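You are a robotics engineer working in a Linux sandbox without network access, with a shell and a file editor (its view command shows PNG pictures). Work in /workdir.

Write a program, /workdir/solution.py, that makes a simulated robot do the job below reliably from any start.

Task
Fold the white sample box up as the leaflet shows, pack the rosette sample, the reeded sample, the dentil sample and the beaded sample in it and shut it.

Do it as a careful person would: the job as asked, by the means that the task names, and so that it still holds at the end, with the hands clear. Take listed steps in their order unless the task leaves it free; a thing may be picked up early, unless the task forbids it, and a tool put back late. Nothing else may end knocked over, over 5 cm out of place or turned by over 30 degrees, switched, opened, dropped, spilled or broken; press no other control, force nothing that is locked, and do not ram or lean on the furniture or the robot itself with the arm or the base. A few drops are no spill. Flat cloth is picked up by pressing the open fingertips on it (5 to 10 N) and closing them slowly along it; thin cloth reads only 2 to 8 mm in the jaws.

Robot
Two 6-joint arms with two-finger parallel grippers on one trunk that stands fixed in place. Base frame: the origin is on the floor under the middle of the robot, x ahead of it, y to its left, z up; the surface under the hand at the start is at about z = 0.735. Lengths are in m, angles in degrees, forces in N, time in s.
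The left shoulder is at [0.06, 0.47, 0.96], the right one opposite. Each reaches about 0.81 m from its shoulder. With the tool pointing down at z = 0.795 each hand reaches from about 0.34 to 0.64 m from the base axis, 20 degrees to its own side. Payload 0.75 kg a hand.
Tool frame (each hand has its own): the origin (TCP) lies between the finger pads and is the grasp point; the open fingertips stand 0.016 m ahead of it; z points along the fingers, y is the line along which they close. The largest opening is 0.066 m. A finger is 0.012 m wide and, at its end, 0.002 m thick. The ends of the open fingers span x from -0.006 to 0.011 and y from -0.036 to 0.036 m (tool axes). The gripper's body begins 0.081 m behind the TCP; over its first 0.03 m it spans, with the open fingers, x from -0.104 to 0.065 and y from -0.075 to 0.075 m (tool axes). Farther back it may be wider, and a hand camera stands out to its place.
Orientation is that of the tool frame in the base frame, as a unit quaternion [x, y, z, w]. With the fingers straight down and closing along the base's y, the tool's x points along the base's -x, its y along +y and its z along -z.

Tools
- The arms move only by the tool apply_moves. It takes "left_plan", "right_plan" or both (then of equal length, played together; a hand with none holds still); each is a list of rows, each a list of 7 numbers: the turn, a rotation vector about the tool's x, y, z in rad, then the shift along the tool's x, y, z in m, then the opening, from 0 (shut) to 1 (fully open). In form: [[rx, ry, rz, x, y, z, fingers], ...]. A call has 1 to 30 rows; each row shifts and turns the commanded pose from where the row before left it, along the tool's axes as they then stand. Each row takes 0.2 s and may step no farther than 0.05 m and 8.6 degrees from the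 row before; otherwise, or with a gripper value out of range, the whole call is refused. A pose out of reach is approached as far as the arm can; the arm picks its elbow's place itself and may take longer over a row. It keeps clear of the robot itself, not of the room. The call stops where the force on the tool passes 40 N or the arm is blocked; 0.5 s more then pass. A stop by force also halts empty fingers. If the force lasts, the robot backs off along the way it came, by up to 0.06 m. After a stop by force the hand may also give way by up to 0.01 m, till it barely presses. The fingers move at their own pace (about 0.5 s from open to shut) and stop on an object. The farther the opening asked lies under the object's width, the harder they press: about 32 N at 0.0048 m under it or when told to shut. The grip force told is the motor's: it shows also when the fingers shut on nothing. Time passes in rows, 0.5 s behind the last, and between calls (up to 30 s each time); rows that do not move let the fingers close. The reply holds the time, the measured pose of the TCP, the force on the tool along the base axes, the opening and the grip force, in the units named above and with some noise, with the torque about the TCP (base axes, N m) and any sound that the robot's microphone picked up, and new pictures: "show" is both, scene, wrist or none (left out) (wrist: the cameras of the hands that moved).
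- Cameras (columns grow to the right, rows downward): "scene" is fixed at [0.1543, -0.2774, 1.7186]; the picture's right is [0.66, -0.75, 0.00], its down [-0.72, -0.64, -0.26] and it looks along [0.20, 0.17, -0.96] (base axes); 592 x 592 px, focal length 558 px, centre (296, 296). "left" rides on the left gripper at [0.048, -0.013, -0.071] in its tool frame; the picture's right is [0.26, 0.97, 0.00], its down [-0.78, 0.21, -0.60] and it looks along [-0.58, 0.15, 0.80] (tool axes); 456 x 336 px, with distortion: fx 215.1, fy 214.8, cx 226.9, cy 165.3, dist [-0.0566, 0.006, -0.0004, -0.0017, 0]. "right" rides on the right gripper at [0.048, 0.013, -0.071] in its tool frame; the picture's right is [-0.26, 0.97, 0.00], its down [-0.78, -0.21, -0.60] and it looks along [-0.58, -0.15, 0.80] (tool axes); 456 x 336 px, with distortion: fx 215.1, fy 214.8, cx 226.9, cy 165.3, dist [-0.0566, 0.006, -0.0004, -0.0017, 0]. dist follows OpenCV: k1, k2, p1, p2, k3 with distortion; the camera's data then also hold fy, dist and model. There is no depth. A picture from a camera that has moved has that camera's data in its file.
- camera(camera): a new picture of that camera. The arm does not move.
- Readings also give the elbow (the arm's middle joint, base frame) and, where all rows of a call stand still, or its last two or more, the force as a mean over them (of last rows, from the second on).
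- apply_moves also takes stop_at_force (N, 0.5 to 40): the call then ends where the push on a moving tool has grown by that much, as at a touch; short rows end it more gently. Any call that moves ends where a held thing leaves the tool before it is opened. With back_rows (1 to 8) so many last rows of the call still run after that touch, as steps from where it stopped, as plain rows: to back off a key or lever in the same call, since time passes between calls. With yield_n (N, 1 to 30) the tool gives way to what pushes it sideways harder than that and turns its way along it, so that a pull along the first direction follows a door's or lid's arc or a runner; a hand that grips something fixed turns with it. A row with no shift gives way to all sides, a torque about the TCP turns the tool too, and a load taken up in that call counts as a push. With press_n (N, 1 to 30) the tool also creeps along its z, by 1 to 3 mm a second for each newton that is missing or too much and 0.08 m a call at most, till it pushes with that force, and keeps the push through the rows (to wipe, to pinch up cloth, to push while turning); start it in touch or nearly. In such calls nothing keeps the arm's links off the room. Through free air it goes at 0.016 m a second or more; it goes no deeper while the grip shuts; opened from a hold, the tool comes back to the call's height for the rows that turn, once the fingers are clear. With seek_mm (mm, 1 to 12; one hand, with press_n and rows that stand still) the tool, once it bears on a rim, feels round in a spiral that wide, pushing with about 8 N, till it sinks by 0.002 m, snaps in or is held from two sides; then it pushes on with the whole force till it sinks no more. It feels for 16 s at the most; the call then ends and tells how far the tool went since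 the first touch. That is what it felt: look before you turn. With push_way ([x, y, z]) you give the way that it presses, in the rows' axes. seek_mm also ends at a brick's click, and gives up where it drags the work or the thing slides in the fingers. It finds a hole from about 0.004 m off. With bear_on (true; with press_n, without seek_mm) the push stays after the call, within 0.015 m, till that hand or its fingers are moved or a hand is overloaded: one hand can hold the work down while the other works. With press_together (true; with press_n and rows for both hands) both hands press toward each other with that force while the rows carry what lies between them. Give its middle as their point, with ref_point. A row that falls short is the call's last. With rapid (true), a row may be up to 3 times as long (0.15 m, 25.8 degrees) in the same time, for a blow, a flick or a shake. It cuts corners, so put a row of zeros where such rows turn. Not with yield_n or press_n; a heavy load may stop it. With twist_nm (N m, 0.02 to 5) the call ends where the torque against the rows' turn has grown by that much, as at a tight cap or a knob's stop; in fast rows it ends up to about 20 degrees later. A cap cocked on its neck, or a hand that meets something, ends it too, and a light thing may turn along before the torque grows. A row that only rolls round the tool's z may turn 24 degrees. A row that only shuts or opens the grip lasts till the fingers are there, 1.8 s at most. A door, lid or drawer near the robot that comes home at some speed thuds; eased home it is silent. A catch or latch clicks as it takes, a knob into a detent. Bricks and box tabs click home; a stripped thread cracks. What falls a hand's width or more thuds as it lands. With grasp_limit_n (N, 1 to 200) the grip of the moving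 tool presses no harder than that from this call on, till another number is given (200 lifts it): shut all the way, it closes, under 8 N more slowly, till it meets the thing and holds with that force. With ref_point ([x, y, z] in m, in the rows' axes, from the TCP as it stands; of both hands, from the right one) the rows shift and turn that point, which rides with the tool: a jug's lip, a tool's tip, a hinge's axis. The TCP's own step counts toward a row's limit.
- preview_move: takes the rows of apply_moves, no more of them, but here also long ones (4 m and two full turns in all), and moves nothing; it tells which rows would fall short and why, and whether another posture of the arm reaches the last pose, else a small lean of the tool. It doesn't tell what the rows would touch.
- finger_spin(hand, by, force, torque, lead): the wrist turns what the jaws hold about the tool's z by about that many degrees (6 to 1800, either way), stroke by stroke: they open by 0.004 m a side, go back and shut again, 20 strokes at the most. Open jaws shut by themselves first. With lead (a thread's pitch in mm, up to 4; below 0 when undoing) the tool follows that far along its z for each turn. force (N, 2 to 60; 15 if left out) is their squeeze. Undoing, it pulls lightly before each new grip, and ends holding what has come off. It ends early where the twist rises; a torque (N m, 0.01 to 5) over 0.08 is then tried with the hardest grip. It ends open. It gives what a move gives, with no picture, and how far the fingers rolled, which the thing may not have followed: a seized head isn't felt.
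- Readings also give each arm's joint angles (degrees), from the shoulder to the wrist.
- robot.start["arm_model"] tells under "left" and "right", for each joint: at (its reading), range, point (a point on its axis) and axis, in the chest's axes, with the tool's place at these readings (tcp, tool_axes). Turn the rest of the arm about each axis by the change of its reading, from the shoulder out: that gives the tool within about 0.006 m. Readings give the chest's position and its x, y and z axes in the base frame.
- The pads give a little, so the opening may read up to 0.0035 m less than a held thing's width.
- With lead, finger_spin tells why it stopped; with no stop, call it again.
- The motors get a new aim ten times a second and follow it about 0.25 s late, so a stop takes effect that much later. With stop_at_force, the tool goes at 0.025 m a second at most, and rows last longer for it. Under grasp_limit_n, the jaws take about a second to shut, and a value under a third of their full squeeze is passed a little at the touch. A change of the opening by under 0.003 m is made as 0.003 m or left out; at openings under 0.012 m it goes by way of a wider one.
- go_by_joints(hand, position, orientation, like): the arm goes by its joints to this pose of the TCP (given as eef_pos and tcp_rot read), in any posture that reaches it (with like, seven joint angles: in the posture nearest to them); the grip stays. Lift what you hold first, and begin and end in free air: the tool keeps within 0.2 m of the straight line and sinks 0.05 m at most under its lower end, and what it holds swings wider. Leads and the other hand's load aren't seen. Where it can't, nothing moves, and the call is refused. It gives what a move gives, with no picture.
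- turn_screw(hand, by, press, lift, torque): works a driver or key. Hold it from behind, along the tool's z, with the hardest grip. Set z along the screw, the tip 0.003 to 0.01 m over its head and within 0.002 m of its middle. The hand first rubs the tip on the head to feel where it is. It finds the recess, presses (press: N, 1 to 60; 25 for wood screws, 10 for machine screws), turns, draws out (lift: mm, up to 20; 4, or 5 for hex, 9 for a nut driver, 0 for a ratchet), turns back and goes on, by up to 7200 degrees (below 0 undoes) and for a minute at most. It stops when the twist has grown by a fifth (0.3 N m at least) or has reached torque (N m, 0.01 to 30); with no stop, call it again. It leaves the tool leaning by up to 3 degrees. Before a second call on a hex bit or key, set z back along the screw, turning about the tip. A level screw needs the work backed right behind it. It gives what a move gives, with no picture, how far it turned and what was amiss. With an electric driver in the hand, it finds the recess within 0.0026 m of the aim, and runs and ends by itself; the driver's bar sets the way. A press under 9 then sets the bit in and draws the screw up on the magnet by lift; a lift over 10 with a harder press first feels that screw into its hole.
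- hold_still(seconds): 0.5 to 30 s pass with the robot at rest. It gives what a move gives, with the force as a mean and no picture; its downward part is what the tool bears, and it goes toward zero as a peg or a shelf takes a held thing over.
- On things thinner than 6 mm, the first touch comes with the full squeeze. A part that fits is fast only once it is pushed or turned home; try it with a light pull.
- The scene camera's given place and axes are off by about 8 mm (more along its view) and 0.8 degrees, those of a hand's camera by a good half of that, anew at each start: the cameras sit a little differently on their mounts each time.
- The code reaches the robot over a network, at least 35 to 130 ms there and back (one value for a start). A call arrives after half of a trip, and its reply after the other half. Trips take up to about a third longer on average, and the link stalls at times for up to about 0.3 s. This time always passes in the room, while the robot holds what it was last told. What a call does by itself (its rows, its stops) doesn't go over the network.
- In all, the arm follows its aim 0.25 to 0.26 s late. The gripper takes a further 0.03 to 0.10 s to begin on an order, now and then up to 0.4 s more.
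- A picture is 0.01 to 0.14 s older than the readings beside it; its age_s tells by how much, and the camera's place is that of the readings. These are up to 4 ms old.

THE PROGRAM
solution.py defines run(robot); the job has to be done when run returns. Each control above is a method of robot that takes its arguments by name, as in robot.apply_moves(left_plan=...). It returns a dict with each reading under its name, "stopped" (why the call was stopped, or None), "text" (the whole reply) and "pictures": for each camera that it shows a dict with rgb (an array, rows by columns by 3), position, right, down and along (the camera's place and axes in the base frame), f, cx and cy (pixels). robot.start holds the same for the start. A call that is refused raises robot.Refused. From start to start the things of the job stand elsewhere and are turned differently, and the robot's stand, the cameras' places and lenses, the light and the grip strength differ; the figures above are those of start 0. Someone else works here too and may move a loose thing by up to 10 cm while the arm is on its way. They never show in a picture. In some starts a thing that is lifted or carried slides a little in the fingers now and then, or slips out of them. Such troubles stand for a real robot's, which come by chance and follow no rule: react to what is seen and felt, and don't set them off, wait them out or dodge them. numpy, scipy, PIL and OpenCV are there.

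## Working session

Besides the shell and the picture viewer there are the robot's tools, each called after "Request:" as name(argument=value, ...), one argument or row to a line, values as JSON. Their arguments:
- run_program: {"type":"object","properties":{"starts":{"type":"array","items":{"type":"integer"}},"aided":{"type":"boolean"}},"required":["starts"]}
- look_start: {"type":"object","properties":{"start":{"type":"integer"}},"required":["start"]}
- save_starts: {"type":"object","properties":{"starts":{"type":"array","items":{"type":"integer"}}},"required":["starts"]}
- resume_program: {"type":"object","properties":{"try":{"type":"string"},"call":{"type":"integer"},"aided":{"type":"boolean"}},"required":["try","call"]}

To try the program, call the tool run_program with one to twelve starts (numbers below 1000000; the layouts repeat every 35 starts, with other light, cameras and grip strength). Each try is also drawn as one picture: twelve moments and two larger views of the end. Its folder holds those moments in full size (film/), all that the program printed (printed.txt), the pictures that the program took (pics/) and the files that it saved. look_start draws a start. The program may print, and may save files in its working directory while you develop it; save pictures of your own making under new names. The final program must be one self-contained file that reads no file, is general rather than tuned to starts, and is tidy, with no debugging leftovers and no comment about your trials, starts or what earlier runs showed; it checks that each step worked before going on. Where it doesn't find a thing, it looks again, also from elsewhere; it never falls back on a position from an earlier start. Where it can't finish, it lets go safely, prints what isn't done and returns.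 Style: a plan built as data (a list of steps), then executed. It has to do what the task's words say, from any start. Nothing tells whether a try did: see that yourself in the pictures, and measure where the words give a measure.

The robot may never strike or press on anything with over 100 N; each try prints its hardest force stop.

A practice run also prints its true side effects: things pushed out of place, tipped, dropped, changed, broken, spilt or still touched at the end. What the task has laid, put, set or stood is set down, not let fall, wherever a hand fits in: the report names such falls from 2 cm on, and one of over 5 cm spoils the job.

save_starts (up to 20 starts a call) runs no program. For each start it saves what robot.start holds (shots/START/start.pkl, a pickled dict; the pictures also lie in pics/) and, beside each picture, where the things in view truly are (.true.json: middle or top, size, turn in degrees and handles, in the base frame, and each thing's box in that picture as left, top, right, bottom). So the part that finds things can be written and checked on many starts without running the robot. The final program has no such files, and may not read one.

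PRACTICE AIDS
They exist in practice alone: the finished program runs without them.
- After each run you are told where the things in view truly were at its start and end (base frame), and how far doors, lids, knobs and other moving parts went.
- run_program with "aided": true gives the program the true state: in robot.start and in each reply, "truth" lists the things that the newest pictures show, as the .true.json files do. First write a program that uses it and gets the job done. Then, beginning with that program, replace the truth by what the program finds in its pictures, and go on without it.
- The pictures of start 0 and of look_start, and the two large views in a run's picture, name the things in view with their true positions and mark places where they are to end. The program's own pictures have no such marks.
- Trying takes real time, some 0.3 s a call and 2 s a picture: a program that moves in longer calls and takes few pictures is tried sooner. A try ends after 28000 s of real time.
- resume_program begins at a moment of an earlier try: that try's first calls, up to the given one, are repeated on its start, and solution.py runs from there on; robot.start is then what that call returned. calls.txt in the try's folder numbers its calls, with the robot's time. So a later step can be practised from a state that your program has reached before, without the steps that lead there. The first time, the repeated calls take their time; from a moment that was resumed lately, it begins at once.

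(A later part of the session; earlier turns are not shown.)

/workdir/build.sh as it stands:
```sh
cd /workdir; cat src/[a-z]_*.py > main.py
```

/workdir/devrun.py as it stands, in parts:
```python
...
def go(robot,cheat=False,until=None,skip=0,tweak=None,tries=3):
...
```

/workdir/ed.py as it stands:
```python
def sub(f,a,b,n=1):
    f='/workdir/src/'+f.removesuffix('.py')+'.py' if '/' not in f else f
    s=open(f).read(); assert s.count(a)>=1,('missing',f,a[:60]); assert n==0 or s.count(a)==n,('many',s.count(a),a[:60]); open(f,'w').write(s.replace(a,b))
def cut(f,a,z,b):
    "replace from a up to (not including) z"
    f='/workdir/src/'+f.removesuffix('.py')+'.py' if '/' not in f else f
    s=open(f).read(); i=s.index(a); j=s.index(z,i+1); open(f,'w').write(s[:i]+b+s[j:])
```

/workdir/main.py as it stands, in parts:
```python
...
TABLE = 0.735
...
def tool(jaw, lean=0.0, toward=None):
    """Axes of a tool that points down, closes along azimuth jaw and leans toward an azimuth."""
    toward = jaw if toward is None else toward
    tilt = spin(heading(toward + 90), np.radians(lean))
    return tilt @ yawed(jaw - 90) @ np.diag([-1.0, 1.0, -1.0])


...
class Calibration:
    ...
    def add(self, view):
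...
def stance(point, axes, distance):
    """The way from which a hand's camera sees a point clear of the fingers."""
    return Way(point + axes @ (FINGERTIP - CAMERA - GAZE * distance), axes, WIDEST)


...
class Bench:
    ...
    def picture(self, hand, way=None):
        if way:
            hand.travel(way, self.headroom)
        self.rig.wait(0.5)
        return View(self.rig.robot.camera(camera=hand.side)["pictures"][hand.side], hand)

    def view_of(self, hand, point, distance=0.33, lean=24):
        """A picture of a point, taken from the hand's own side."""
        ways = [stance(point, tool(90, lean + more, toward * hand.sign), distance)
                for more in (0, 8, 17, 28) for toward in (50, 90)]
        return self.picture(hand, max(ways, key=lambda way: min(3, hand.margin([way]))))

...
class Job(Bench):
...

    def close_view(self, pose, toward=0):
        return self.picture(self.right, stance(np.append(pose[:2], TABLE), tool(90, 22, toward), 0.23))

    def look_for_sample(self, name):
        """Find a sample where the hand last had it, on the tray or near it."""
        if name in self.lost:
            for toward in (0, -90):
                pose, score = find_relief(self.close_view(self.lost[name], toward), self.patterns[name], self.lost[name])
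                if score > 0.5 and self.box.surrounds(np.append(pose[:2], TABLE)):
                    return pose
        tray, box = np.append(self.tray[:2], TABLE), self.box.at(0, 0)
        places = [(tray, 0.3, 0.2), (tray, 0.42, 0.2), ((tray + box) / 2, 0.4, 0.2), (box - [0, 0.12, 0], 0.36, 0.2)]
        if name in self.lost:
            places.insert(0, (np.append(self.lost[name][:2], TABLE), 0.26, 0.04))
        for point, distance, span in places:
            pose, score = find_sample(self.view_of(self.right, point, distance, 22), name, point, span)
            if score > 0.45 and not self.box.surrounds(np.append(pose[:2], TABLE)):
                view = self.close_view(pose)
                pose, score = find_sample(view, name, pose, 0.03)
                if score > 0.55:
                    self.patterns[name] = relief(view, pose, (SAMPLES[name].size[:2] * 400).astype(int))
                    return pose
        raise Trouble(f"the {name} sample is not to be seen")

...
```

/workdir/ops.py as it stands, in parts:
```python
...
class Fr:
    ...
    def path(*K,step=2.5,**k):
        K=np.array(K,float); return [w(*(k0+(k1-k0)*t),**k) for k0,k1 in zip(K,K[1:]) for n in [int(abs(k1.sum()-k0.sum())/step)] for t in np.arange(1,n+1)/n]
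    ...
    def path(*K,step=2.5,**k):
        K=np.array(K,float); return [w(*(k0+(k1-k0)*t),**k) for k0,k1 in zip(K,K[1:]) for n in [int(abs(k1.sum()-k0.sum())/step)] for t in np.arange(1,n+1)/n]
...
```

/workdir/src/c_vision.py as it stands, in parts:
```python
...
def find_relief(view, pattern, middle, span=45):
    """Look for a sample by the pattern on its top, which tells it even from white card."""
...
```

Request:
run_program(
  starts=[48,53,54,38],
  aided=true,
)

```text
start 48: the program ran to its end; ended at 294 s after 147 calls; force stops 0; side effects: sample tray was pushed out of place; picture: runs/049_start48/film.png
truly, at the start (base frame, m): white sample box middle [0.331, 0.17, 0.736], turned -38.0 degrees; rosette sample middle [0.326, -0.229, 0.748], turned -47.0 degrees; white sample box inside top [0.332, 0.172, 0.738], turned -38.0 degrees; reeded sample middle [0.387, -0.295, 0.748], turned -43.0 degrees; dentil sample middle [0.387, -0.171, 0.748], turned -52.0 degrees; beaded sample middle [0.449, -0.237, 0.748], turned -44.0 degrees; sample tray middle [0.387, -0.233, 0.741], turned -47.0 degrees; white sample box wall top middle [0.257, 0.074, 0.736], turned to -0.0 degrees (shut 90.0, open 0.0); white sample box front wall middle [0.273, 0.095, 0.736], turned to -0.0 degrees (shut 90.0, open 0.0); white sample box inner wall middle [0.241, 0.053, 0.736], turned to 0.0 degrees (shut 90.0, open 0.0); white sample box right front ear middle [0.363, 0.023, 0.736], turned to -0.0 degrees (shut 90.0, open 0.0); white sample box left front ear middle [0.181, 0.163, 0.736], turned to -0.0 degrees (shut 90.0, open 0.0); white sample box right side middle [0.423, 0.1, 0.736], turned to 0.0 degrees (shut 90.0, open 0.0);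 white sample box left side middle [0.24, 0.241, 0.736], turned to 0.0 degrees (shut 90.0, open 0.0); white sample box back wall middle [0.389, 0.246, 0.736], turned to -0.0 degrees (shut 90.0, open 0.0); white sample box right back ear middle [0.48, 0.175, 0.736], turned to 0.0 degrees (shut 90.0, open 0.0)
truly, at the end (base frame, m): white sample box middle [0.326, 0.037, 0.736], turned -88.0 degrees; rosette sample middle [0.362, -0.42, 0.748], turned -47.0 degrees; white sample box inside top [0.328, 0.037, 0.738], turned -88.0 degrees; reeded sample middle [0.424, -0.485, 0.748], turned -43.0 degrees; dentil sample middle [0.423, -0.362, 0.748], turned -52.0 degrees; beaded sample middle [0.485, -0.427, 0.748], turned -44.0 degrees; sample tray middle [0.424, -0.423, 0.741], turned -47.0 degrees; white sample box left side middle [0.322, 0.152, 0.737], turned to 1.0 degrees (shut 90.0, open 0.0); white sample box left back ear middle [0.416, 0.156, 0.737], turned to 0.6 degrees (shut 90.0, open 0.0); white sample box left front ear middle [0.224, 0.148, 0.737], turned to 0.3 degrees (shut 90.0, open 0.0); white sample box right side middle [0.33, -0.078, 0.737], turned to 0.4 degrees (shut 90.0, open 0.0); white sample box left lid wing middle [0.51, 0.149, 0.737], turned to 0.3 degrees (shut 90.0, open 0.0); white sample box right front ear middle [0.233, -0.081, 0.737], turned to 0.3 degrees (shut 90.0, open 0.0); white sample box right back ear middle [0.425, -0.074, 0.737], turned to 0.3 degrees (shut 90.0, open 0.0); white sample box back wall middle [0.421, 0.041, 0.737], turned to 0.0 degrees (shut 90.0, open 0.0); white sample box front wall middle [0.231, 0.034, 0.737], turned to 0.1 degrees (shut 90.0, open 0.0)
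truly, parts that move: white sample box wall top turns from 90 (shut) to 0 (open) degrees: -0 at the start, -0.1 to -0 on the way, -0.1 at the end; white sample box front wall turns from 90 (shut) to 0 (open) degrees: -0 at the start, -0 to 0.4 on the way, 0.1 at the end; white sample box inner wall turns from 90 (shut) to 0 (open) degrees: 0 at the start, 0 to 0 on the way, 0 at the end; white sample box right front ear turns from 90 (shut) to 0 (open) degrees: -0 at the start, -0 to 0.3 on the way, 0.3 at the end; white sample box left front ear turns from 90 (shut) to 0 (open) degrees: -0 at the start, -0 to 0.3 on the way, 0.3 at the end; white sample box right side turns from 90 (shut) to 0 (open) degrees: 0 at the start, 0 to 0.4 on the way, 0.4 at the end; white sample box left side turns from 90 (shut) to 0 (open) degrees: 0 at the start, 0 to 1 on the way, 1 at the end; white sample box back wall turns from 90 (shut) to 0 (open) degrees: -0 at the start, -0 to 0.2 on the way, 0 at the end

start 53: the program ran to its end; ended at 331 s after 161 calls; force stops 0; side effects: sample tray was pushed out of place; picture: runs/049_start53/film.png
truly, at the start (base frame, m): white sample box middle [0.38, 0.211, 0.736], turned -8.0 degrees; rosette sample middle [0.391, -0.24, 0.748], turned 124.0 degrees; white sample box inside top [0.38, 0.212, 0.738], turned -8.0 degrees; reeded sample middle [0.341, -0.166, 0.748], turned 128.0 degrees; dentil sample middle [0.322, -0.287, 0.748], turned 119.0 degrees; beaded sample middle [0.271, -0.213, 0.748], turned 127.0 degrees; white sample box inner wall middle [0.359, 0.063, 0.736], turned to 0.0 degrees (shut 90.0, open 0.0); white sample box wall top middle [0.363, 0.09, 0.736], turned to -0.0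 degrees (shut 90.0, open 0.0); sample tray middle [0.331, -0.227, 0.741], turned 124.0 degrees; white sample box front wall middle [0.366, 0.116, 0.736], turned to -0.0 degrees (shut 90.0, open 0.0); white sample box left front ear middle [0.252, 0.13, 0.736], turned to -0.0 degrees (shut 90.0, open 0.0); white sample box right front ear middle [0.48, 0.098, 0.736], turned to -0.0 degrees (shut 90.0, open 0.0); white sample box left side middle [0.266, 0.227, 0.736], turned to 0.0 degrees (shut 90.0, open 0.0); white sample box right side middle [0.494, 0.194, 0.736], turned to 0.0 degrees (shut 90.0, open 0.0); white sample box back wall middle [0.393, 0.305, 0.736], turned to -0.0 degrees (shut 90.0, open 0.0); white sample box left back ear middle [0.279, 0.32, 0.736], turned to 0.0 degrees (shut 90.0, open 0.0)
truly, at the end (base frame, m): white sample box middle [0.313, 0.035, 0.737], turned -88.0 degrees; rosette sample middle [0.468, -0.441, 0.748], turned 124.0 degrees; white sample box inside top [0.315, 0.035, 0.738], turned -88.0 degrees; reeded sample middle [0.418, -0.366, 0.748], turned 128.0 degrees; dentil sample middle [0.398, -0.488, 0.748], turned 119.0 degrees; beaded sample middle [0.348, -0.413, 0.748], turned 127.0 degrees; sample tray middle [0.408, -0.427, 0.741], turned 124.0 degrees; white sample box left side middle [0.309, 0.15, 0.737], turned to 0.8 degrees (shut 90.0, open 0.0); white sample box left back ear middle [0.404, 0.153, 0.737], turned to 0.4 degrees (shut 90.0, open 0.0); white sample box left front ear middle [0.212, 0.146, 0.737], turned to 0.2 degrees (shut 90.0, open 0.0); white sample box right side middle [0.317, -0.08, 0.737], turned to 0.3 degrees (shut 90.0, open 0.0); white sample box left lid wing middle [0.498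, 0.145, 0.737], turned to 1.1 degrees (shut 90.0, open 0.0); white sample box right back ear middle [0.411, -0.077, 0.737], turned to 0.3 degrees (shut 90.0, open 0.0); white sample box right front ear middle [0.219, -0.083, 0.737], turned to 0.2 degrees (shut 90.0, open 0.0); white sample box back wall middle [0.408, 0.038, 0.737], turned to -0.0 degrees (shut 90.0, open 0.0); white sample box front wall middle [0.218, 0.032, 0.737], turned to 0.1 degrees (shut 90.0, open 0.0)
truly, parts that move: white sample box inner wall turns from 90 (shut) to 0 (open) degrees: 0 at the start, 0 to 0 on the way, 0 at the end; white sample box wall top turns from 90 (shut) to 0 (open) degrees: -0 at the start, -0.1 to -0 on the way, -0 at the end; white sample box front wall turns from 90 (shut) to 0 (open) degrees: -0 at the start, -0 to 0.2 on the way, 0.1 at the end; white sample box left front ear turns from 90 (shut) to 0 (open) degrees: -0 at the start, -0 to 0.3 on the way, 0.2 at the end; white sample box right front ear turns from 90 (shut) to 0 (open) degrees: -0 at the start, -0 to 0.3 on the way, 0.2 at the end; white sample box left side turns from 90 (shut) to 0 (open) degrees: 0 at the start, 0 to 0.8 on the way, 0.8 at the end; white sample box right side turns from 90 (shut) to 0 (open) degrees: 0 at the start, 0 to 0.4 on the way, 0.3 at the end; white sample box back wall turns from 90 (shut) to 0 (open) degrees: -0 at the start, -0.1 to 0.1 on the way, -0 at the end

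start 54: the program ran to its end; ended at 324 s after 160 calls; force stops 0; side effects: sample tray was pushed out of place; picture: runs/049_start54/film.png
truly, at the start (base frame, m): white sample box middle [0.472, 0.16, 0.736], turned -28.0 degrees; rosette sample middle [0.402, -0.208, 0.748], turned -114.0 degrees; white sample box inside top [0.473, 0.162, 0.738], turned -28.0 degrees; reeded sample middle [0.365, -0.29, 0.748], turned -110.0 degrees; dentil sample middle [0.478, -0.243, 0.748], turned -119.0 degrees; beaded sample middle [0.441, -0.325, 0.748], turned -111.0 degrees; white sample box left front ear middle [0.325, 0.127, 0.736], turned to -0.0 degrees (shut 90.0, open 0.0); white sample box wall top middle [0.416, 0.052, 0.736], turned to -0.0 degrees (shut 90.0, open 0.0); white sample box inner wall middle [0.403, 0.029, 0.736], turned to 0.0 degrees (shut 90.0, open 0.0); white sample box front wall middle [0.428, 0.076, 0.736], turned to -0.0 degrees (shut 90.0, open 0.0); white sample box left side middle [0.37, 0.214, 0.736], turned to 0.0 degrees (shut 90.0, open 0.0); sample tray middle [0.421, -0.267, 0.741], turned -114.0 degrees; white sample box right front ear middle [0.529, 0.021, 0.736], turned to -0.0 degrees (shut 90.0, open 0.0); white sample box left back ear middle [0.414, 0.298, 0.736], turned to 0.0 degrees (shut 90.0, open 0.0); white sample box right side middle [0.574, 0.107, 0.736], turned to 0.0 degrees (shut 90.0, open 0.0); white sample box back wall middle [0.516, 0.245, 0.736], turned to -0.0 degrees (shut 90.0, open 0.0)
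truly, at the end (base frame, m): white sample box middle [0.319, 0.038, 0.736], turned -90.0 degrees; rosette sample middle [0.4, -0.366, 0.748], turned -115.0 degrees; white sample box inside top [0.321, 0.038, 0.738], turned -90.0 degrees; reeded sample middle [0.363, -0.447, 0.748], turned -111.0 degrees; dentil sample middle [0.477, -0.401, 0.748], turned -120.0 degrees; beaded sample middle [0.439, -0.482, 0.748], turned -112.0 degrees; white sample box left side middle [0.319, 0.153, 0.737], turned to 0.6 degrees (shut 90.0, open 0.0); sample tray middle [0.42, -0.424, 0.741], turned -115.0 degrees; white sample box left back ear middle [0.414, 0.153, 0.737], turned to 0.3 degrees (shut 90.0, open 0.0); white sample box left front ear middle [0.221, 0.153, 0.737], turned to 0.4 degrees (shut 90.0, open 0.0); white sample box right side middle [0.32, -0.077, 0.737], turned to 0.5 degrees (shut 90.0, open 0.0); white sample box right back ear middle [0.414, -0.076, 0.737], turned to 0.4 degrees (shut 90.0, open 0.0); white sample box left lid wing middle [0.507, 0.144, 0.737], turned to 0.3 degrees (shut 90.0, open 0.0); white sample box right front ear middle [0.222, -0.077, 0.737], turned to 0.3 degrees (shut 90.0, open 0.0); white sample box back wall middle [0.414, 0.039, 0.737], turned to 0.0 degrees (shut 90.0, open 0.0); white sample box front wall middle [0.224, 0.038, 0.737], turned to 0.1 degrees (shut 90.0, open 0.0)
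truly, parts that move: white sample box left front ear turns from 90 (shut) to 0 (open) degrees: -0 at the start, -0 to 0.4 on the way, 0.4 at the end; white sample box wall top turns from 90 (shut) to 0 (open) degrees: -0 at the start, -0.1 to -0 on the way, -0 at the end; white sample box inner wall turns from 90 (shut) to 0 (open) degrees: 0 at the start, 0 to 0 on the way, 0 at the end; white sample box front wall turns from 90 (shut) to 0 (open) degrees: -0 at the start, -0 to 0.2 on the way, 0.1 at the end; white sample box left side turns from 90 (shut) to 0 (open) degrees: 0 at the start, 0 to 0.6 on the way, 0.6 at the end; white sample box right front ear turns from 90 (shut) to 0 (open) degrees: -0 at the start, -0 to 0.3 on the way, 0.3 at the end; white sample box left back ear turns from 90 (shut) to 0 (open) degrees: 0 at the start, 0 to 0.3 on the way, 0.3 at the end; white sample box right side turns from 90 (shut) to 0 (open) degrees: 0 at the start, 0 to 0.5 on the way, 0.5 at the end

start 38: the program ran to its end; ended at 344 s after 166 calls; force stops 0; side effects: sample tray was pushed out of place; picture: runs/049_start38/film.png
truly, at the start (base frame, m): white sample box middle [0.451, 0.098, 0.736], turned -20.0 degrees; rosette sample middle [0.545, -0.28, 0.748], turned 115.0 degrees; white sample box inside top [0.451, 0.099, 0.738], turned -20.0 degrees; reeded sample middle [0.507, -0.199, 0.748], turned 119.0 degrees; dentil sample middle [0.469, -0.316, 0.748], turned 110.0 degrees; beaded sample middle [0.431, -0.234, 0.748], turned 118.0 degrees; white sample box left front ear middle [0.309, 0.047, 0.736], turned to -0.0 degrees (shut 90.0, open 0.0); sample tray middle [0.488, -0.257, 0.741], turned 115.0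 degrees; white sample box left side middle [0.343, 0.138, 0.736], turned to 0.0 degrees (shut 90.0, open 0.0); white sample box wall top middle [0.408, -0.017, 0.736], turned to -0.0 degrees (shut 90.0, open 0.0); white sample box front wall middle [0.417, 0.008, 0.736], turned to -0.0 degrees (shut 90.0, open 0.0); white sample box inner wall middle [0.399, -0.042, 0.736], turned to 0.0 degrees (shut 90.0, open 0.0); white sample box left back ear middle [0.376, 0.227, 0.736], turned to 0.0 degrees (shut 90.0, open 0.0); white sample box back wall middle [0.484, 0.187, 0.736], turned to -0.0 degrees (shut 90.0, open 0.0); white sample box right front ear middle [0.524, -0.034, 0.736], turned to -0.0 degrees (shut 90.0, open 0.0); white sample box right side middle [0.559, 0.057, 0.736], turned to 0.0 degrees (shut 90.0, open 0.0)
truly, at the end (base frame, m): white sample box middle [0.327, 0.034, 0.737], turned -85.0 degrees; rosette sample middle [0.474, -0.445, 0.748], turned 115.0 degrees; white sample box inside top [0.328, 0.035, 0.738], turned -85.0 degrees; reeded sample middle [0.436, -0.364, 0.748], turned 119.0 degrees; dentil sample middle [0.398, -0.481, 0.748], turned 110.0 degrees; beaded sample middle [0.36, -0.399, 0.748], turned 118.0 degrees; sample tray middle [0.417, -0.422, 0.741], turned 115.0 degrees; white sample box left side middle [0.317, 0.149, 0.737], turned to 0.6 degrees (shut 90.0, open 0.0); white sample box left back ear middle [0.411, 0.157, 0.737], turned to 0.2 degrees (shut 90.0, open 0.0); white sample box left front ear middle [0.22, 0.141, 0.737], turned to 0.2 degrees (shut 90.0, open 0.0); white sample box right side middle [0.336, -0.08, 0.737], turned to 0.3 degrees (shut 90.0, open 0.0); white sample box right front ear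 middle [0.239, -0.088, 0.737], turned to 0.4 degrees (shut 90.0, open 0.0); white sample box left lid wing middle [0.505, 0.155, 0.737], turned to 0.3 degrees (shut 90.0, open 0.0); white sample box right back ear middle [0.431, -0.072, 0.737], turned to 0.3 degrees (shut 90.0, open 0.0); white sample box back wall middle [0.422, 0.043, 0.737], turned to 0.0 degrees (shut 90.0, open 0.0); white sample box front wall middle [0.232, 0.026, 0.737], turned to 0.0 degrees (shut 90.0, open 0.0)
truly, parts that move: white sample box left front ear turns from 90 (shut) to 0 (open) degrees: -0 at the start, -0 to 0.5 on the way, 0.2 at the end; white sample box left side turns from 90 (shut) to 0 (open) degrees: 0 at the start, 0 to 0.6 on the way, 0.6 at the end; white sample box wall top turns from 90 (shut) to 0 (open) degrees: -0 at the start, -0 to -0 on the way, -0 at the end; white sample box front wall turns from 90 (shut) to 0 (open) degrees: -0 at the start, -0 to 0.3 on the way, 0 at the end; white sample box inner wall turns from 90 (shut) to 0 (open) degrees: 0 at the start, 0 to 0 on the way, 0 at the end; white sample box left back ear turns from 90 (shut) to 0 (open) degrees: 0 at the start, 0 to 0.2 on the way, 0.2 at the end; white sample box back wall turns from 90 (shut) to 0 (open) degrees: -0 at the start, -0 to 0.2 on the way, 0 at the end; white sample box right front ear turns from 90 (shut) to 0 (open) degrees: -0 at the start, -0 to 0.4 on the way, 0.4 at the end
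```

```bash
cd /workdir; for k in 48 53 54 38; do echo "--- $k"; grep -E 'together|SEE' runs/049_start$k/log.txt | sed -E 's/ (ros|ree|den|bea)=[^ ]*//g' | cut -c1-200; done
cat > solution.py <<'E'
import sys,os; sys.path.insert(0,'/workdir')
import devrun
def run(robot): devrun.go(robot,cheat=False,tweak=devrun.drop_test)
E
```

```text
--- 48
  SEE 61 n325 a0.98 0.334,0.167,-38.3  err[-0.3  0.3 -0. ]
  SEE 73 n331 a0.98 0.344,0.004,-37.8  err[-2.9  0.3 -0.5]
83 slide>twist>together:487 L e[-2.5 -0.8  1.5] F[-16  11  16] op0.0/26 R e[ 0.1  0.1 -0.1] F[13 10  1] op0.0/24 | ls=1 lbe=1 @=0.339,0.019,-73
  SEE 90 n297 a0.98 0.337,0.016,-73.9  err[-2.3  0.6 -0.6]
98 slide>twist>together:487 L e[-1.1 -1.9  1.5] F[-14   5  13] op0.0/25 R e[-0.6 -1.3 -0.3] F[14 10 -1] op0.0/26 | @=0.327,0.037,-87
  SEE 105 n332 a0.98 0.327,0.034,-88.6  err[-2.2  0.2 -0.3]
--- 53
  SEE 62 n339 a0.99 0.384,0.214,-7.8  err[ 0.3  0.  -0. ]
  SEE 74 n357 a0.98 0.375,-0.005,-6.1  err[ 1.9  0.6 -0.3]
83 slide>twist>together:487 L e[ 0.2 -0.4  0.8] F[-14  10  13] op0.0/26 R e[ 0.3 -0.8  1.6] F[10  7  2] op0.0/25 | llw=1 @=0.352,-0.015,-43
  SEE 90 n320 a0.98 0.356,-0.011,-42.8  err[ 1.7  0.5 -0. ]
101 slide>twist>together:487 L e[-3.2 -1.2  0.6] F[-12   8  14] op0.0/23 R e[-0.  -2.3  1.7] F[11  6  1] op0.0/24 | ls=1 @=0.325,0.019,-88
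  SEE 108 n333 a0.99 0.328,0.023,-87.9  err[ 1.1  0.6 -0.1]
  SEE 119 n330 a0.99 0.319,0.039,-87.8  err[ 1.7  0.2 -0. ]
--- 54
  SEE 62 n338 a0.98 0.477,0.158,-27.8  err[-0.4  0.2  0. ]
  SEE 72 n349 a0.99 0.369,0.009,-27.4  err[-1.4 -0.1 -0.6]
80 slide>twist>together:487 L e[-0.6 -1.2  0.8] F[-15  12  14] op0.0/23 R e[-0.3 -0.9  2. ] F[12  9  1] op0.0/24 | @=0.357,0.002,-50
  SEE 87 n309 a0.98 0.360,-0.000,-50.3  err[-1.1  0.7 -0.5]
95 slide>twist>together:487 L e[-1.  -1.6  0.9] F[-17  12  14] op0.0/25 R e[ 1.9 -0.8  2.2] F[12  6  2] op0.0/26 | ls=1 @=0.347,0.017,-74
  SEE 102 n316 a0.98 0.350,0.016,-74.0  err[-1.3  0.8 -0.2]
112 slide>twist>together:487 L e[1.3 0.5 1.3] F[ 3 -5  0] op0.0/25 R e[1.7 0.3 2. ] F[13  8  3] op0.0/26 | @=0.321,0.038,-89
  SEE 119 n324 a0.99 0.323,0.037,-90.1  err[-0.5  0.9 -0.2]
--- 38
  SEE 63 n357 a0.99 0.455,0.094,-20.9  err[-0.3  0.2 -0. ]
  SEE 73 n340 a0.98 0.372,0.004,-20.8  err[-0.4  0.9  0.1]
84 slide>twist>together:487 L e[-4.  -0.6  0.8] F[-16  13  16] op0.0/24 R e[ 1.1 -1.7  1.7] F[11  7  3] op0.0/23 | @=0.361,-0.005,-45
  SEE 91 n319 a0.98 0.364,-0.008,-45.3  err[-0.8  1.3  0.6]
102 slide>twist>together:487 L e[-2.8 -1.4  0.9] F[-15  10  14] op0.0/22 R e[ 2.6 -0.6  1.5] F[9 7 2] op0.0/24 | @=0.354,0.014,-69
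  SEE 109 n314 a0.98 0.357,0.012,-69.8  err[-0.8  0.9  0. ]
117 slide>twist>together:487 L e[0.1 2.  1. ] F[-14   9  13] op0.0/23 R e[ 2.6 -1.   1.7] F[12  8  2] op0.0/23 | @=0.328,0.034,-85
  SEE 124 n324 a0.99 0.331,0.032,-85.5  err[-0.5  2.1  0.3]
```

Request:
resume_program(
  try="048_start48",
  call=670,
  aided=true,
)

```text
start 48: the program ran to its end; ended at 1504 s after 63 calls; force stops 1, the hardest at 40 N; side effects: sample tray was pushed out of place; sample reeded was dropped, not set down; rosette sample was let fall 5 cm into its place; reeded sample was let fall 6 cm into its place; picture: runs/050_start48/film.png
truly, at the start (base frame, m): white sample box middle [0.331, 0.17, 0.736], turned -38.0 degrees; rosette sample middle [0.326, -0.229, 0.748], turned -47.0 degrees; white sample box inside top [0.332, 0.172, 0.738], turned -38.0 degrees; reeded sample middle [0.387, -0.295, 0.748], turned -43.0 degrees; dentil sample middle [0.387, -0.171, 0.748], turned -52.0 degrees; beaded sample middle [0.449, -0.237, 0.748], turned -44.0 degrees; sample tray middle [0.387, -0.233, 0.741], turned -47.0 degrees; white sample box wall top middle [0.257, 0.074, 0.736], turned to -0.0 degrees (shut 90.0, open 0.0); white sample box front wall middle [0.273, 0.095, 0.736], turned to -0.0 degrees (shut 90.0, open 0.0); white sample box inner wall middle [0.241, 0.053, 0.736], turned to 0.0 degrees (shut 90.0, open 0.0); white sample box right front ear middle [0.363, 0.023, 0.736], turned to -0.0 degrees (shut 90.0, open 0.0); white sample box left front ear middle [0.181, 0.163, 0.736], turned to -0.0 degrees (shut 90.0, open 0.0); white sample box right side middle [0.423, 0.1, 0.736], turned to 0.0 degrees (shut 90.0, open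 0.0); white sample box left side middle [0.24, 0.241, 0.736], turned to 0.0 degrees (shut 90.0, open 0.0); white sample box back wall middle [0.389, 0.246, 0.736], turned to -0.0 degrees (shut 90.0, open 0.0); white sample box right back ear middle [0.48, 0.175, 0.736], turned to 0.0 degrees (shut 90.0, open 0.0)
truly, at the end (base frame, m): white sample box middle [0.349, -0.056, 0.736], turned 0.0 degrees; white sample box inside top [0.349, -0.054, 0.738], turned 0.0 degrees; reeded sample middle [0.399, -0.043, 0.747], turned 90.0 degrees; dentil sample middle [0.42, -0.362, 0.748], turned -52.0 degrees; beaded sample middle [0.481, -0.428, 0.748], turned -44.0 degrees; white sample box lid flap middle [0.35, 0.16, 0.861], turned to 57.1 degrees (shut 90.0, open 0.0); white sample box wall top middle [0.349, -0.124, 0.783], turned to 92.4 degrees (shut 90.0, open 0.0); white sample box lid middle [0.349, 0.108, 0.803], turned to -0.1 degrees (shut 90.0, open 0.0); white sample box left lid wing middle [0.262, 0.1, 0.819], turned to 88.8 degrees (shut 90.0, open 0.0); white sample box front wall middle [0.349, -0.128, 0.76], turned to 89.4 degrees (shut 90.0, open 0.0); white sample box inner wall middle [0.349, -0.121, 0.76], turned to 86.7 degrees (shut 90.0, open 0.0); sample tray middle [0.42, -0.424, 0.741], turned -47.0 degrees; white sample box right lid wing middle [0.437, 0.099, 0.819], turned to 89.1 degrees (shut 90.0, open 0.0); white sample box left side middle [0.257, -0.055, 0.76], turned to 89.6 degrees (shut 90.0, open 0.0); white sample box right side middle [0.441, -0.056, 0.76], turned to 89.5 degrees (shut 90.0, open 0.0); white sample box back wall middle [0.349, 0.035, 0.75], turned to 36.1 degrees (shut 90.0, open 0.0)
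truly, parts that move: white sample box wall top turns from 90 (shut) to 0 (open) degrees: -0 at the start, -3.6 to 97.6 on the way, 92.4 at the end; white sample box front wall turns from 90 (shut) to 0 (open) degrees: -0 at the start, -2.4 to 90.6 on the way, 89.4 at the end; white sample box inner wall turns from 90 (shut) to 0 (open) degrees: 0 at the start, 0 to 109.1 on the way, 86.7 at the end; white sample box right front ear turns from 90 (shut) to 0 (open) degrees: -0 at the start, -28 to 148.5 on the way, 89.6 at the end; white sample box left front ear turns from 90 (shut) to 0 (open) degrees: -0 at the start, -36.8 to 145.3 on the way, 89.6 at the end; white sample box right side turns from 90 (shut) to 0 (open) degrees: 0 at the start, 0 to 146.8 on the way, 89.5 at the end; white sample box left side turns from 90 (shut) to 0 (open) degrees: 0 at the start, 0 to 148.7 on the way, 89.6 at the end; white sample box back wall turns from 90 (shut) to 0 (open) degrees: -0 at the start, -1.3 to 88 on the way, 36.1 at the end
pack the rosette sample: test drop
pack the reeded sample: test drop
pack the reeded sample: a place is out of reach
pack the reeded sample: a place is out of reach
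FAILED 22 pack the reeded sample
```

```bash
cd /workdir; cut -c1-260 runs/050_start48/log.txt | sed -E 's/ (den|bea|tray)=[^ ]*//g'
```

```text
1387.5 ['/workdir/runs/048_start48/state/21_670_1387.5.pkl']
restored /workdir/runs/048_start48/state/21_670_1387.5.pkl
== 21 pack the rosette sample call 670 t1388 real0
671 stage>park>travel:354 L e[ 2.7 -0.1  0.7] F[ 3 -1  5] op65.9/0 | wt=92 fw=89 iw=87 rfe=90 lfe=90 rs=90 ls=90 bw=36 rbe=88 lbe=87 llw=89 lf=57 rlw=89 @=0.352,-0.054,0 ros=0.358,-0.420,0.748,-47 ree=0.420,-0.485,0.748,-43
672 picture>travel>lift:380 R e[-2.1 -1.1  0.8] F[-4 -2 -8] op0.0/24 | @=0.350,-0.056,0
673 view_of>picture>travel:354 R e[-0.2 -0.9  0.6] F[-12 -19  -6] op65.5/0 | 
674 look>view_of>picture:1002 | 
  SEE 675 n219 a0.94 0.352,-0.058,-0.5  err[ 0.7 -0.3  0.4]
676 view_of>picture>travel:354 R e[ 1.8  1.7 -3.6] F[ 6 -1  4] op65.5/0 | 
677 look_for_sample>view_of>picture:1002 | 
  rosette 678 [ 355.3 -423.6   90. ] s0.98 (array([-2.7, -3.6]), -43)
679 close_view>picture>travel:354 R e[0.3 1.5 1. ] F[ 3 -1  5] op65.5/0 | 
680 look_for_sample>close_view>picture:1002 | 
  rosette 681 [ 355.3 -422.2    0. ] s1.00 (array([-2.7, -2.2]), 47)
682 pack>grip>travel:354 R e[0.5 1.  0.3] F[4 0 6] op65.5/0 | 
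683 pack>grip:1178 R e[0.5 0.5 0.3] F[5 0 6] op65.5/0 | 
684 pack>grip:1180 R e[-0.3  0.3 -1.1] F[0 0 4] op42.8/17 | ros=0.358,-0.419,0.748,-47
685 pack:1573 R e[ 2.4 -3.  -1. ] F[ -9 -10   3] op42.8/17 | ros=0.308,-0.200,0.774,-3
686 pack:1575 R e[-0.  -0.3  2.1] F[ -9 -14   0] op42.8/18 | ros=0.306,-0.061,0.812,-2
687 pack:1575 R e[0.1 1.2 2. ] F[ -7 -16   0] op59.8/0 | ros=0.306,-0.060,0.747,-2
688 recover>let_go:1193 R e[0.2 1.4 2.1] F[-4 -8  2] op65.7/0 | 
689 recover>let_go:1194 R e[-0.6  0.9  1.1] F[-2 -2 -8] op65.7/0 | 
690 recover>park>travel:354 R e[ 0.  -0.3 -0. ] F[3 1 7] op65.7/0 | 
TROUBLE
== 21 pack the rosette sample call 690 t1425 real43
691 view_of>picture>travel:354 R e[-2.3 -0.2  0. ] F[-10 -16  -4] op65.7/0 | 
692 look>view_of>picture:1002 | 
  SEE 693 n243 a0.96 0.352,-0.058,-0.5  err[ 0.5 -0.4  0.4]
694 close_view>picture>travel:354 R e[0.6 0.6 1.2] F[18 18  0] op65.7/0 | 
695 look_for_sample>close_view>picture:1002 | 
  RELIEF rosette 696 from [306.4 -60.6  44.6] [307.1 -61.3  44.6] s0.82 (array([ 1.1, -1.3]), 47, 0)
697 pack>grip>travel:354 R e[0.8 0.2 0.1] F[1 1 5] op56.7/0 | 
698 pack>grip:1178 R e[-0.1  0.2  0.8] F[3 2 6] op56.6/0 | ros=0.306,-0.060,0.747,-3
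699 pack>grip:1180 R e[-1.2  0.3 -1.1] F[-3 -3  6] op42.8/14 | @=0.349,-0.056,0 ros=0.305,-0.060,0.747,-3,t1
700 pack:1570 R e[-2.4 -0.4 -1.5] F[ 2  4 -8] op42.7/19 | ros=0.304,-0.061,0.758,-3,t1
701 pack:1576 R e[0.2 0.5 0.6] F[ -9 -17   2] op42.7/19 | ros=0.305,-0.020,0.759,-3,t1
702 pack:1578 R e[-0.1  1.8 -0.2] F[-4 -9  9] op42.7/20 | @=0.350,-0.056,0 ros=0.305,-0.019,0.747,-3,t1
703 pack>let_go:1193 R e[ 0.4  2.8 -1.5] F[4 6 3] op51.7/0 | @=0.349,-0.056,0 ros=0.305,-0.019,0.747,-3
704 pack>let_go:1194 R e[-0.8  1.4 -1.4] F[-2 -2 -8] op51.7/0 | 
705 view_of>picture>travel:354 R e[ 0.1  1.2 -1.2] F[16 21  5] op64.7/0 | 
706 look>view_of>picture:1002 | 
  SEE 707 n226 a0.94 0.351,-0.059,-0.6  err[ 0.9 -0.7  0.4]
== 22 pack the reeded sample call 707 t1453 real76
708 view_of>picture>travel:354 R e[-0.1  0.5 -1.6] F[15 21  4] op64.7/0 | 
709 look>view_of>picture:1002 | 
  SEE 710 n220 a0.96 0.351,-0.058,-0.5  err[ 0.9 -0.4  0.5]
711 view_of>picture>travel:354 R e[-2.7  2.3 -4. ] F[ 7 -2  5] op64.7/0 | 
712 look_for_sample>view_of>picture:1002 | 
  reeded 713 [ 414.8 -488.4  -41.9] s1.00 (array([-5.2, -3.4]), 1)
714 close_view>picture>travel:354 R e[ 0.5 -0.   2.7] F[ 4 -1  6] op64.7/0 | 
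715 look_for_sample>close_view>picture:1002 | 
  reeded 716 [ 416.  -488.4  -43.7] s1.00 (array([-4. , -3.4]), -1)
717 pack>grip>travel:354 R e[-0.   0.7  0.7] F[4 1 6] op55.7/0 | 
718 pack>grip:1178 R e[-0.3 -0.   0.1] F[6 0 5] op55.7/0 | 
719 pack>grip:1180 R e[-0.2  0.8 -1.4] F[0 0 4] op35.1/19 | ree=0.421,-0.484,0.748,-43
720 pack:1573 R e[-0.6  0.3  0.2] F[-11 -10   2] op35.1/19 | ree=0.398,-0.194,0.776,90
721 pack:1575 R e[ 1.3 -0.7  0.9] F[-15 -18   0] op35.1/19 | ree=0.399,-0.044,0.812,90
722 pack:1575 R e[1.2 0.2 0.9] F[ -8 -13   1] op60.1/0 | ree=0.399,-0.043,0.747,90
723 recover>let_go:1193 R e[1.2 0.4 1.3] F[-14 -19   1] op65.9/0 | 
724 recover>let_go:1194 R e[0.9 1.2 0.2] F[-2 -3 -8] op65.9/0 | 
725 recover>park>travel:354 R e[-0.5  0.8  1.2] F[2 1 7] op65.9/0 | 
TROUBLE
== 22 pack the reeded sample call 725 t1490 real119
726 view_of>picture>travel:354 R e[-1.4 -1.2  1.6] F[-13 -18  -6] op65.9/0 | 
727 look>view_of>picture:1002 | 
  SEE 728 n240 a0.94 0.351,-0.058,-0.5  err[ 0.8 -0.4  0.4]
729 recover>park>travel:354 R e[ 1.1 -0.9 -1.7] F[1 2 6] op65.9/0 | 
TROUBLE
== 22 pack the reeded sample call 729 t1497 real127
730 view_of>picture>travel:354 R e[-0.3 -0.2  1.1] F[-13 -18  -6] op65.9/0 | 
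731 look>view_of>picture:1002 | 
  SEE 732 n231 a0.90 0.351,-0.058,-0.5  err[ 0.8 -0.1  0.5]
733 recover>park>travel:354 R e[ 3.9  1.2 -0.4] F[2 2 6] op65.9/0 | 
TROUBLE
FAILED
```

```bash
cd /workdir; python3 - <<'E'
from ed import *
sub('e_job','''    def view_of(self, hand, point, distance=0.33, lean=24):
        """A picture of a point, taken from the hand's own side."""
        ways = [stance(point, tool(90, lean + more, toward * hand.sign), distance)
                for more in (0, 8, 17, 28) for toward in (50, 90)]
''','''    def view_of(self, hand, point, distance=0.33, lean=24, sides=(50, 90)):
        """A picture of a point, taken from the hand's own side."""
        ways = [stance(point, tool(90, lean + more, toward * hand.sign), distance)
                for more in (0, 8, 17, 28) for toward in sides]
''')
sub('f_fold','''    def close_view(self, pose, toward=0):
        return self.picture(self.right, stance(np.append(pose[:2], TABLE), tool(90, 22, toward), 0.23))
''','''    def close_view(self, pose, distance=0.23):
        return self.view_of(self.right, np.append(pose[:2], TABLE), distance, 22, (0, 25, 50, 90))
''')
sub('f_fold','''            for toward in (0, -90):
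                pose, score = find_relief(self.close_view(self.lost[name], toward), self.patterns[name], self.lost[name])
''','''            for distance in (0.23, 0.28):
                view = self.close_view(self.lost[name], distance)
                pose, score = find_relief(view, self.patterns[name], self.lost[name])
''')
E
sh build.sh
```

```text
(no output)
```

Request:
resume_program(
  try="048_start48",
  call=670,
  aided=true,
)

```text
start 48: the program ran to its end; ended at 1822 s after 223 calls; force stops 0; side effects: sample reeded was dropped, not set down; sample dentil was dropped, not set down; rosette sample was let fall 5 cm into its place; reeded sample was let fall 6 cm into its place; dentil sample was let fall 5 cm into its place; beaded sample was let fall 5 cm into its place; picture: runs/051_start48/film.png
truly, at the start (base frame, m): white sample box middle [0.331, 0.17, 0.736], turned -38.0 degrees; rosette sample middle [0.326, -0.229, 0.748], turned -47.0 degrees; white sample box inside top [0.332, 0.172, 0.738], turned -38.0 degrees; reeded sample middle [0.387, -0.295, 0.748], turned -43.0 degrees; dentil sample middle [0.387, -0.171, 0.748], turned -52.0 degrees; beaded sample middle [0.449, -0.237, 0.748], turned -44.0 degrees; sample tray middle [0.387, -0.233, 0.741], turned -47.0 degrees; white sample box wall top middle [0.257, 0.074, 0.736], turned to -0.0 degrees (shut 90.0, open 0.0); white sample box front wall middle [0.273, 0.095, 0.736], turned to -0.0 degrees (shut 90.0, open 0.0); white sample box inner wall middle [0.241, 0.053, 0.736], turned to 0.0 degrees (shut 90.0, open 0.0); white sample box right front ear middle [0.363, 0.023, 0.736], turned to -0.0 degrees (shut 90.0, open 0.0); white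 sample box left front ear middle [0.181, 0.163, 0.736], turned to -0.0 degrees (shut 90.0, open 0.0); white sample box right side middle [0.423, 0.1, 0.736], turned to 0.0 degrees (shut 90.0, open 0.0); white sample box left side middle [0.24, 0.241, 0.736], turned to 0.0 degrees (shut 90.0, open 0.0); white sample box back wall middle [0.389, 0.246, 0.736], turned to -0.0 degrees (shut 90.0, open 0.0); white sample box right back ear middle [0.48, 0.175, 0.736], turned to 0.0 degrees (shut 90.0, open 0.0)
truly, at the end (base frame, m): white sample box middle [0.351, -0.001, 0.736], turned -1.0 degrees; rosette sample middle [0.309, 0.038, 0.747], turned -4.0 degrees; white sample box inside top [0.351, 0.001, 0.738], turned -1.0 degrees; reeded sample middle [0.4, 0.029, 0.747], turned 89.0 degrees; dentil sample middle [0.306, -0.023, 0.747], turned -91.0 degrees; beaded sample middle [0.356, -0.026, 0.747], turned 88.0 degrees; sample tray middle [0.385, -0.238, 0.741], turned -47.0 degrees; white sample box wall top middle [0.35, -0.069, 0.783], turned to 92.0 degrees (shut 90.0, open 0.0); white sample box front wall middle [0.35, -0.073, 0.76], turned to 89.4 degrees (shut 90.0, open 0.0); white sample box back wall middle [0.352, 0.072, 0.76], turned to 87.3 degrees (shut 90.0, open 0.0); white sample box inner wall middle [0.35, -0.066, 0.76], turned to 87.2 degrees (shut 90.0, open 0.0); white sample box lid flap middle [0.35, -0.061, 0.764], turned to 86.6 degrees (shut 90.0, open 0.0); white sample box left front ear middle [0.287, -0.068, 0.76], turned to 89.6 degrees (shut 90.0, open 0.0); white sample box left back ear middle [0.287, 0.069, 0.76], turned to 89.4 degrees (shut 90.0, open 0.0); white sample box right back ear middle [0.418, 0.066, 0.76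], turned to 89.4 degrees (shut 90.0, open 0.0); white sample box lid middle [0.351, 0.006, 0.783], turned to 92.9 degrees (shut 90.0, open 0.0)
truly, parts that move: white sample box wall top turns from 90 (shut) to 0 (open) degrees: -0 at the start, -0 to 92.4 on the way, 92 at the end; white sample box front wall turns from 90 (shut) to 0 (open) degrees: -0 at the start, -0 to 89.9 on the way, 89.4 at the end; white sample box inner wall turns from 90 (shut) to 0 (open) degrees: 0 at the start, 0 to 87.2 on the way, 87.2 at the end; white sample box right front ear turns from 90 (shut) to 0 (open) degrees: -0 at the start, -0 to -0 on the way, -0 at the end; white sample box left front ear turns from 90 (shut) to 0 (open) degrees: -0 at the start, -0 to 89.6 on the way, 89.6 at the end; white sample box right side turns from 90 (shut) to 0 (open) degrees: 0 at the start, 0 to 89.5 on the way, 89.5 at the end; white sample box left side turns from 90 (shut) to 0 (open) degrees: 0 at the start, 0 to 89.7 on the way, 89.6 at the end; white sample box back wall turns from 90 (shut) to 0 (open) degrees: -0 at the start, -0 to 90.6 on the way, 87.3 at the end
pack the rosette sample: test drop
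pack the reeded sample: test drop
pack the dentil sample: test drop
pack the beaded sample: test drop
done
```

```bash
cd /workdir; D=$(ls -d runs/* | tail -1); grep -E '^==|RELIEF|TROUBLE|STOP|BAD|FAILED|pack:|pack>grip:' $D/log.txt | cut -c1-200
```

```text
== 21 pack the rosette sample call 670 t1388 real0
683 pack>grip:1178 R e[-0.4  0.4  0.9] F[5 0 5] op65.5/0 | 
684 pack>grip:1180 R e[-0.1  0.5 -0.3] F[4 1 6] op42.8/17 | ros=0.358,-0.419,0.748,-47
685 pack:1574 R e[ 2.7 -2.7 -1.1] F[ -8 -10   2] op42.8/17 | ros=0.308,-0.200,0.773,-3,t1
686 pack:1576 R e[ 0.1 -0.4  1.1] F[ -9 -16   1] op42.8/17 | ros=0.305,-0.062,0.810,-3
687 pack:1576 R e[-0.1  1.   2.2] F[ -9 -16   2] op59.8/0 | ros=0.305,-0.061,0.747,-3
TROUBLE
== 21 pack the rosette sample call 690 t1425 real43
  RELIEF rosette 696 from [305.7 -61.4 134.4] [307.1 -62.8 134.4] s0.83 (array([ 2.1, -1.8]), -43, 0)
698 pack>grip:1178 R e[-0.6  1.2  0.7] F[3 4 4] op56.6/0 | 
700 pack>grip:1180 R e[-0.5 -0.6 -1.8] F[0 0 6] op42.7/19 | @=0.348,-0.057,0 ros=0.306,-0.061,0.747,-3,t1
701 pack:1571 R e[-1.4 -2.2 -5.6] F[-1 -3 -8] op42.7/20 | ros=0.305,-0.063,0.755,-3,t1
702 pack:1577 R e[-0.6 -0.2 -0.7] F[-10 -17   2] op42.7/20 | ros=0.304,-0.020,0.758,-3
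703 pack:1579 R e[ 0.8  2.8 -0.2] F[ -6 -12   6] op42.7/20 | ros=0.306,-0.017,0.747,-3,t1
== 22 pack the reeded sample call 708 t1454 real78
719 pack>grip:1178 R e[-1.3 -0.1 -0.3] F[ 2 -2  5] op57.7/0 | 
720 pack>grip:1180 R e[-0.6  0.8 -0.9] F[-1 -1  5] op35.1/18 | ree=0.421,-0.484,0.748,-42
721 pack:1574 R e[-1.2  0.5  0.1] F[-12 -10   2] op35.1/18 | ree=0.396,-0.196,0.775,90
722 pack:1576 R e[-0.3 -0.7  0.8] F[-14 -18   1] op35.1/18 | ree=0.396,-0.046,0.811,90
723 pack:1576 R e[0.2 0.6 1.2] F[-14 -18   0] op60.1/0 | ree=0.397,-0.045,0.747,90
TROUBLE
== 22 pack the reeded sample call 726 t1491 real120
  RELIEF reeded 732 from [397.7 -48.3  89.1] [397.8 -46.3  89.1] s0.96 (array([ 0.8, -1.3]), -1, 0)
734 pack>grip:1178 R e[-0.1  0.9  0.7] F[1 2 5] op47.9/0 | rs=89 @=0.350,-0.057,0 ros=0.307,-0.018,0.747,-3 ree=0.398,-0.045,0.747,90
735 pack>grip:1180 R e[-0.1  0.3 -0.7] F[-1  0  7] op35.0/20 | ree=0.397,-0.045,0.747,90
736 pack:1571 R e[-1.1 -1.2 -0.9] F[ 6  8 -7] op35.0/20 | ree=0.396,-0.047,0.759,90
737 pack:1577 R e[ 0.4 -1.5  1.7] F[-15 -20   2] op35.0/19 | ree=0.397,-0.029,0.761,90
738 pack:1579 R e[ 1.3  1.1 -0.1] F[ 1 -1 10] op35.0/19 | ree=0.398,-0.027,0.747,90
== 23 pack the dentil sample call 743 t1519 real155
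754 pack>grip:1178 R e[-1.7  0.9 -1.5] F[2 1 6] op57.0/0 | 
756 pack>grip:1180 R e[0.5 0.6 0.2] F[ 3  1 -2] op35.1/18 | den=0.421,-0.361,0.748,-52
757 pack:1574 R e[ 3.3  2.  -0.6] F[ -8 -10   2] op35.1/19 | den=0.309,-0.195,0.774,-90
758 pack:1576 R e[ 1.9 -0.2  0.9] F[ -7 -14   0] op35.1/18 | den=0.307,-0.079,0.811,-90
759 pack:1576 R e[ 1.9 -0.1  1. ] F[ -8 -14   1] op60.1/0 | den=0.307,-0.079,0.747,-90
TROUBLE
== 23 pack the dentil sample call 762 t1556 real197
  RELIEF dentil 768 from [307.4 -80.9 -90.8] [308.4 -80.9 -90.8] s0.92 (array([ 1.4, -1.9]), -1, 0)
770 pack>grip:1178 R e[1.3 1.8 1.9] F[2 3 4] op48.0/0 | 
772 pack>grip:1180 R e[-0.4  0.2 -1.7] F[2 5 5] op35.0/20 | den=0.308,-0.079,0.747,-90
773 pack:1571 R e[-1.8 -2.5 -3.5] F[-1 -1 -9] op35.0/19 | ree=0.398,-0.027,0.747,90 den=0.306,-0.082,0.757,-90,t1
774 pack:1577 R e[ 2.  -0.3  0.2] F[ 6  9 -7] op35.0/20 | den=0.307,-0.080,0.760,-90
775 pack:1579 R e[ 0.5 -0.1 -0.8] F[-1 -2  9] op35.0/19 | den=0.306,-0.080,0.747,-90
== 24 pack the beaded sample call 780 t1584 real231
791 pack>grip:1178 R e[-2.6  1.   0.5] F[0 0 5] op55.9/0 | 
795 pack>grip:1180 R e[ 1.4 -0.3  1.1] F[-2  1 -2] op35.1/18 | bea=0.482,-0.427,0.748,-44
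796 pack:1574 R e[ 0.2 -0.4  0.5] F[-6 -6  4] op35.1/18 | bea=0.358,-0.198,0.774,89
797 pack:1576 R e[0.8 0.  0.4] F[-11 -14   0] op35.1/18 | bea=0.358,-0.081,0.809,90
798 pack:1576 R e[0.8 0.  0.3] F[-10 -15   1] op60.1/0 | bea=0.358,-0.081,0.747,89
TROUBLE
== 24 pack the beaded sample call 801 t1624 real276
  RELIEF beaded 807 from [358.2 -82.4  89.4] [359.2 -82.5  89.4] s0.79 (array([ 1.2, -1.5]), 0, 0)
809 pack>grip:1178 R e[-0.2  0.4  0.9] F[0 1 4] op49.0/0 | 
810 pack>grip:1180 R e[-0.7  1.1 -0.9] F[-3 -3  3] op35.1/19 | bea=0.358,-0.081,0.747,90
811 pack:1571 R e[-1.1  0.2 -2.1] F[ 5  7 -8] op35.1/20 | bea=0.358,-0.081,0.758,90
812 pack:1577 R e[ 0.1 -0.5 -0.1] F[12 16 -6] op35.1/19 | bea=0.357,-0.082,0.759,90
813 pack:1579 R e[-1.7  0.2  0.2] F[-4 -5  8] op35.1/19 | bea=0.356,-0.082,0.747,89
== 25 shut the box call 818 t1652 real310
== 26 make room for the tray call 860 t1753 real443
== 27 put the tray back call 880 t1796 real483
== end call 893 t1822 real509
```

```bash
cd /workdir; python3 -m pyflakes main.py 2>&1 | head; awk 'length>120{print FILENAME":"FNR": "length}' src/*.py; python3 - <<'E'
import re,ast,collections
s=open('main.py').read(); words=collections.Counter(re.findall(r'[A-Za-z_]\w*',s))
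t=ast.parse(s); names=set()
for n in ast.walk(t):
    if isinstance(n,(ast.FunctionDef,ast.ClassDef)): names.add(n.name)
    if isinstance(n,ast.Name) and isinstance(n.ctx,ast.Store): names.add(n.id)
    if isinstance(n,ast.Attribute) and isinstance(n.ctx,ast.Store): names.add(n.attr)
    if isinstance(n,ast.alias): names.add(n.asname or n.name)
    if isinstance(n,ast.arg): names.add(n.arg)
print([n for n in names if words[n]<2])
for f in ast.walk(t):
    if isinstance(f,ast.FunctionDef):
        st={n.id for n in ast.walk(f) if isinstance(n,ast.Name) and isinstance(n.ctx,ast.Store)}|{a.arg for a in f.args.args}
        ld={n.id for n in ast.walk(f) if isinstance(n,ast.Name) and isinstance(n.ctx,ast.Load)}
        if st-ld-{'_'}: print(f.name,st-ld-{'_'})
E
grep -n '^def run' -A16 main.py
```

```text
python3.13: No module named pyflakes
src/c_vision.py:62: 122
src/e_job.py:256: 121
src/f_fold.py:79: 125
src/f_fold.py:146: 121
src/f_fold.py:173: 121
src/f_fold.py:291: 134
['__getitem__', 'run']
planning {'self'}
1764:def run(robot):
1765-    job, number, failures = Job(robot), 0, Counter()
1766-    while number < len(PLAN) and failures[number] < TRIES:
1767-        if attempt(job, PLAN[number]):
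1768-            number += 1
1769-        else:
1770-            failures[number] += 1
1771-            number -= PLAN[number].back if failures[number] < TRIES else 0
1772-    job.park()
1773-    if number < len(PLAN):
1774-        print("Not done:", "; ".join(step.name for step in PLAN[number:]))
1775-    else:
1776-        print("The box is folded, packed and shut.")
```

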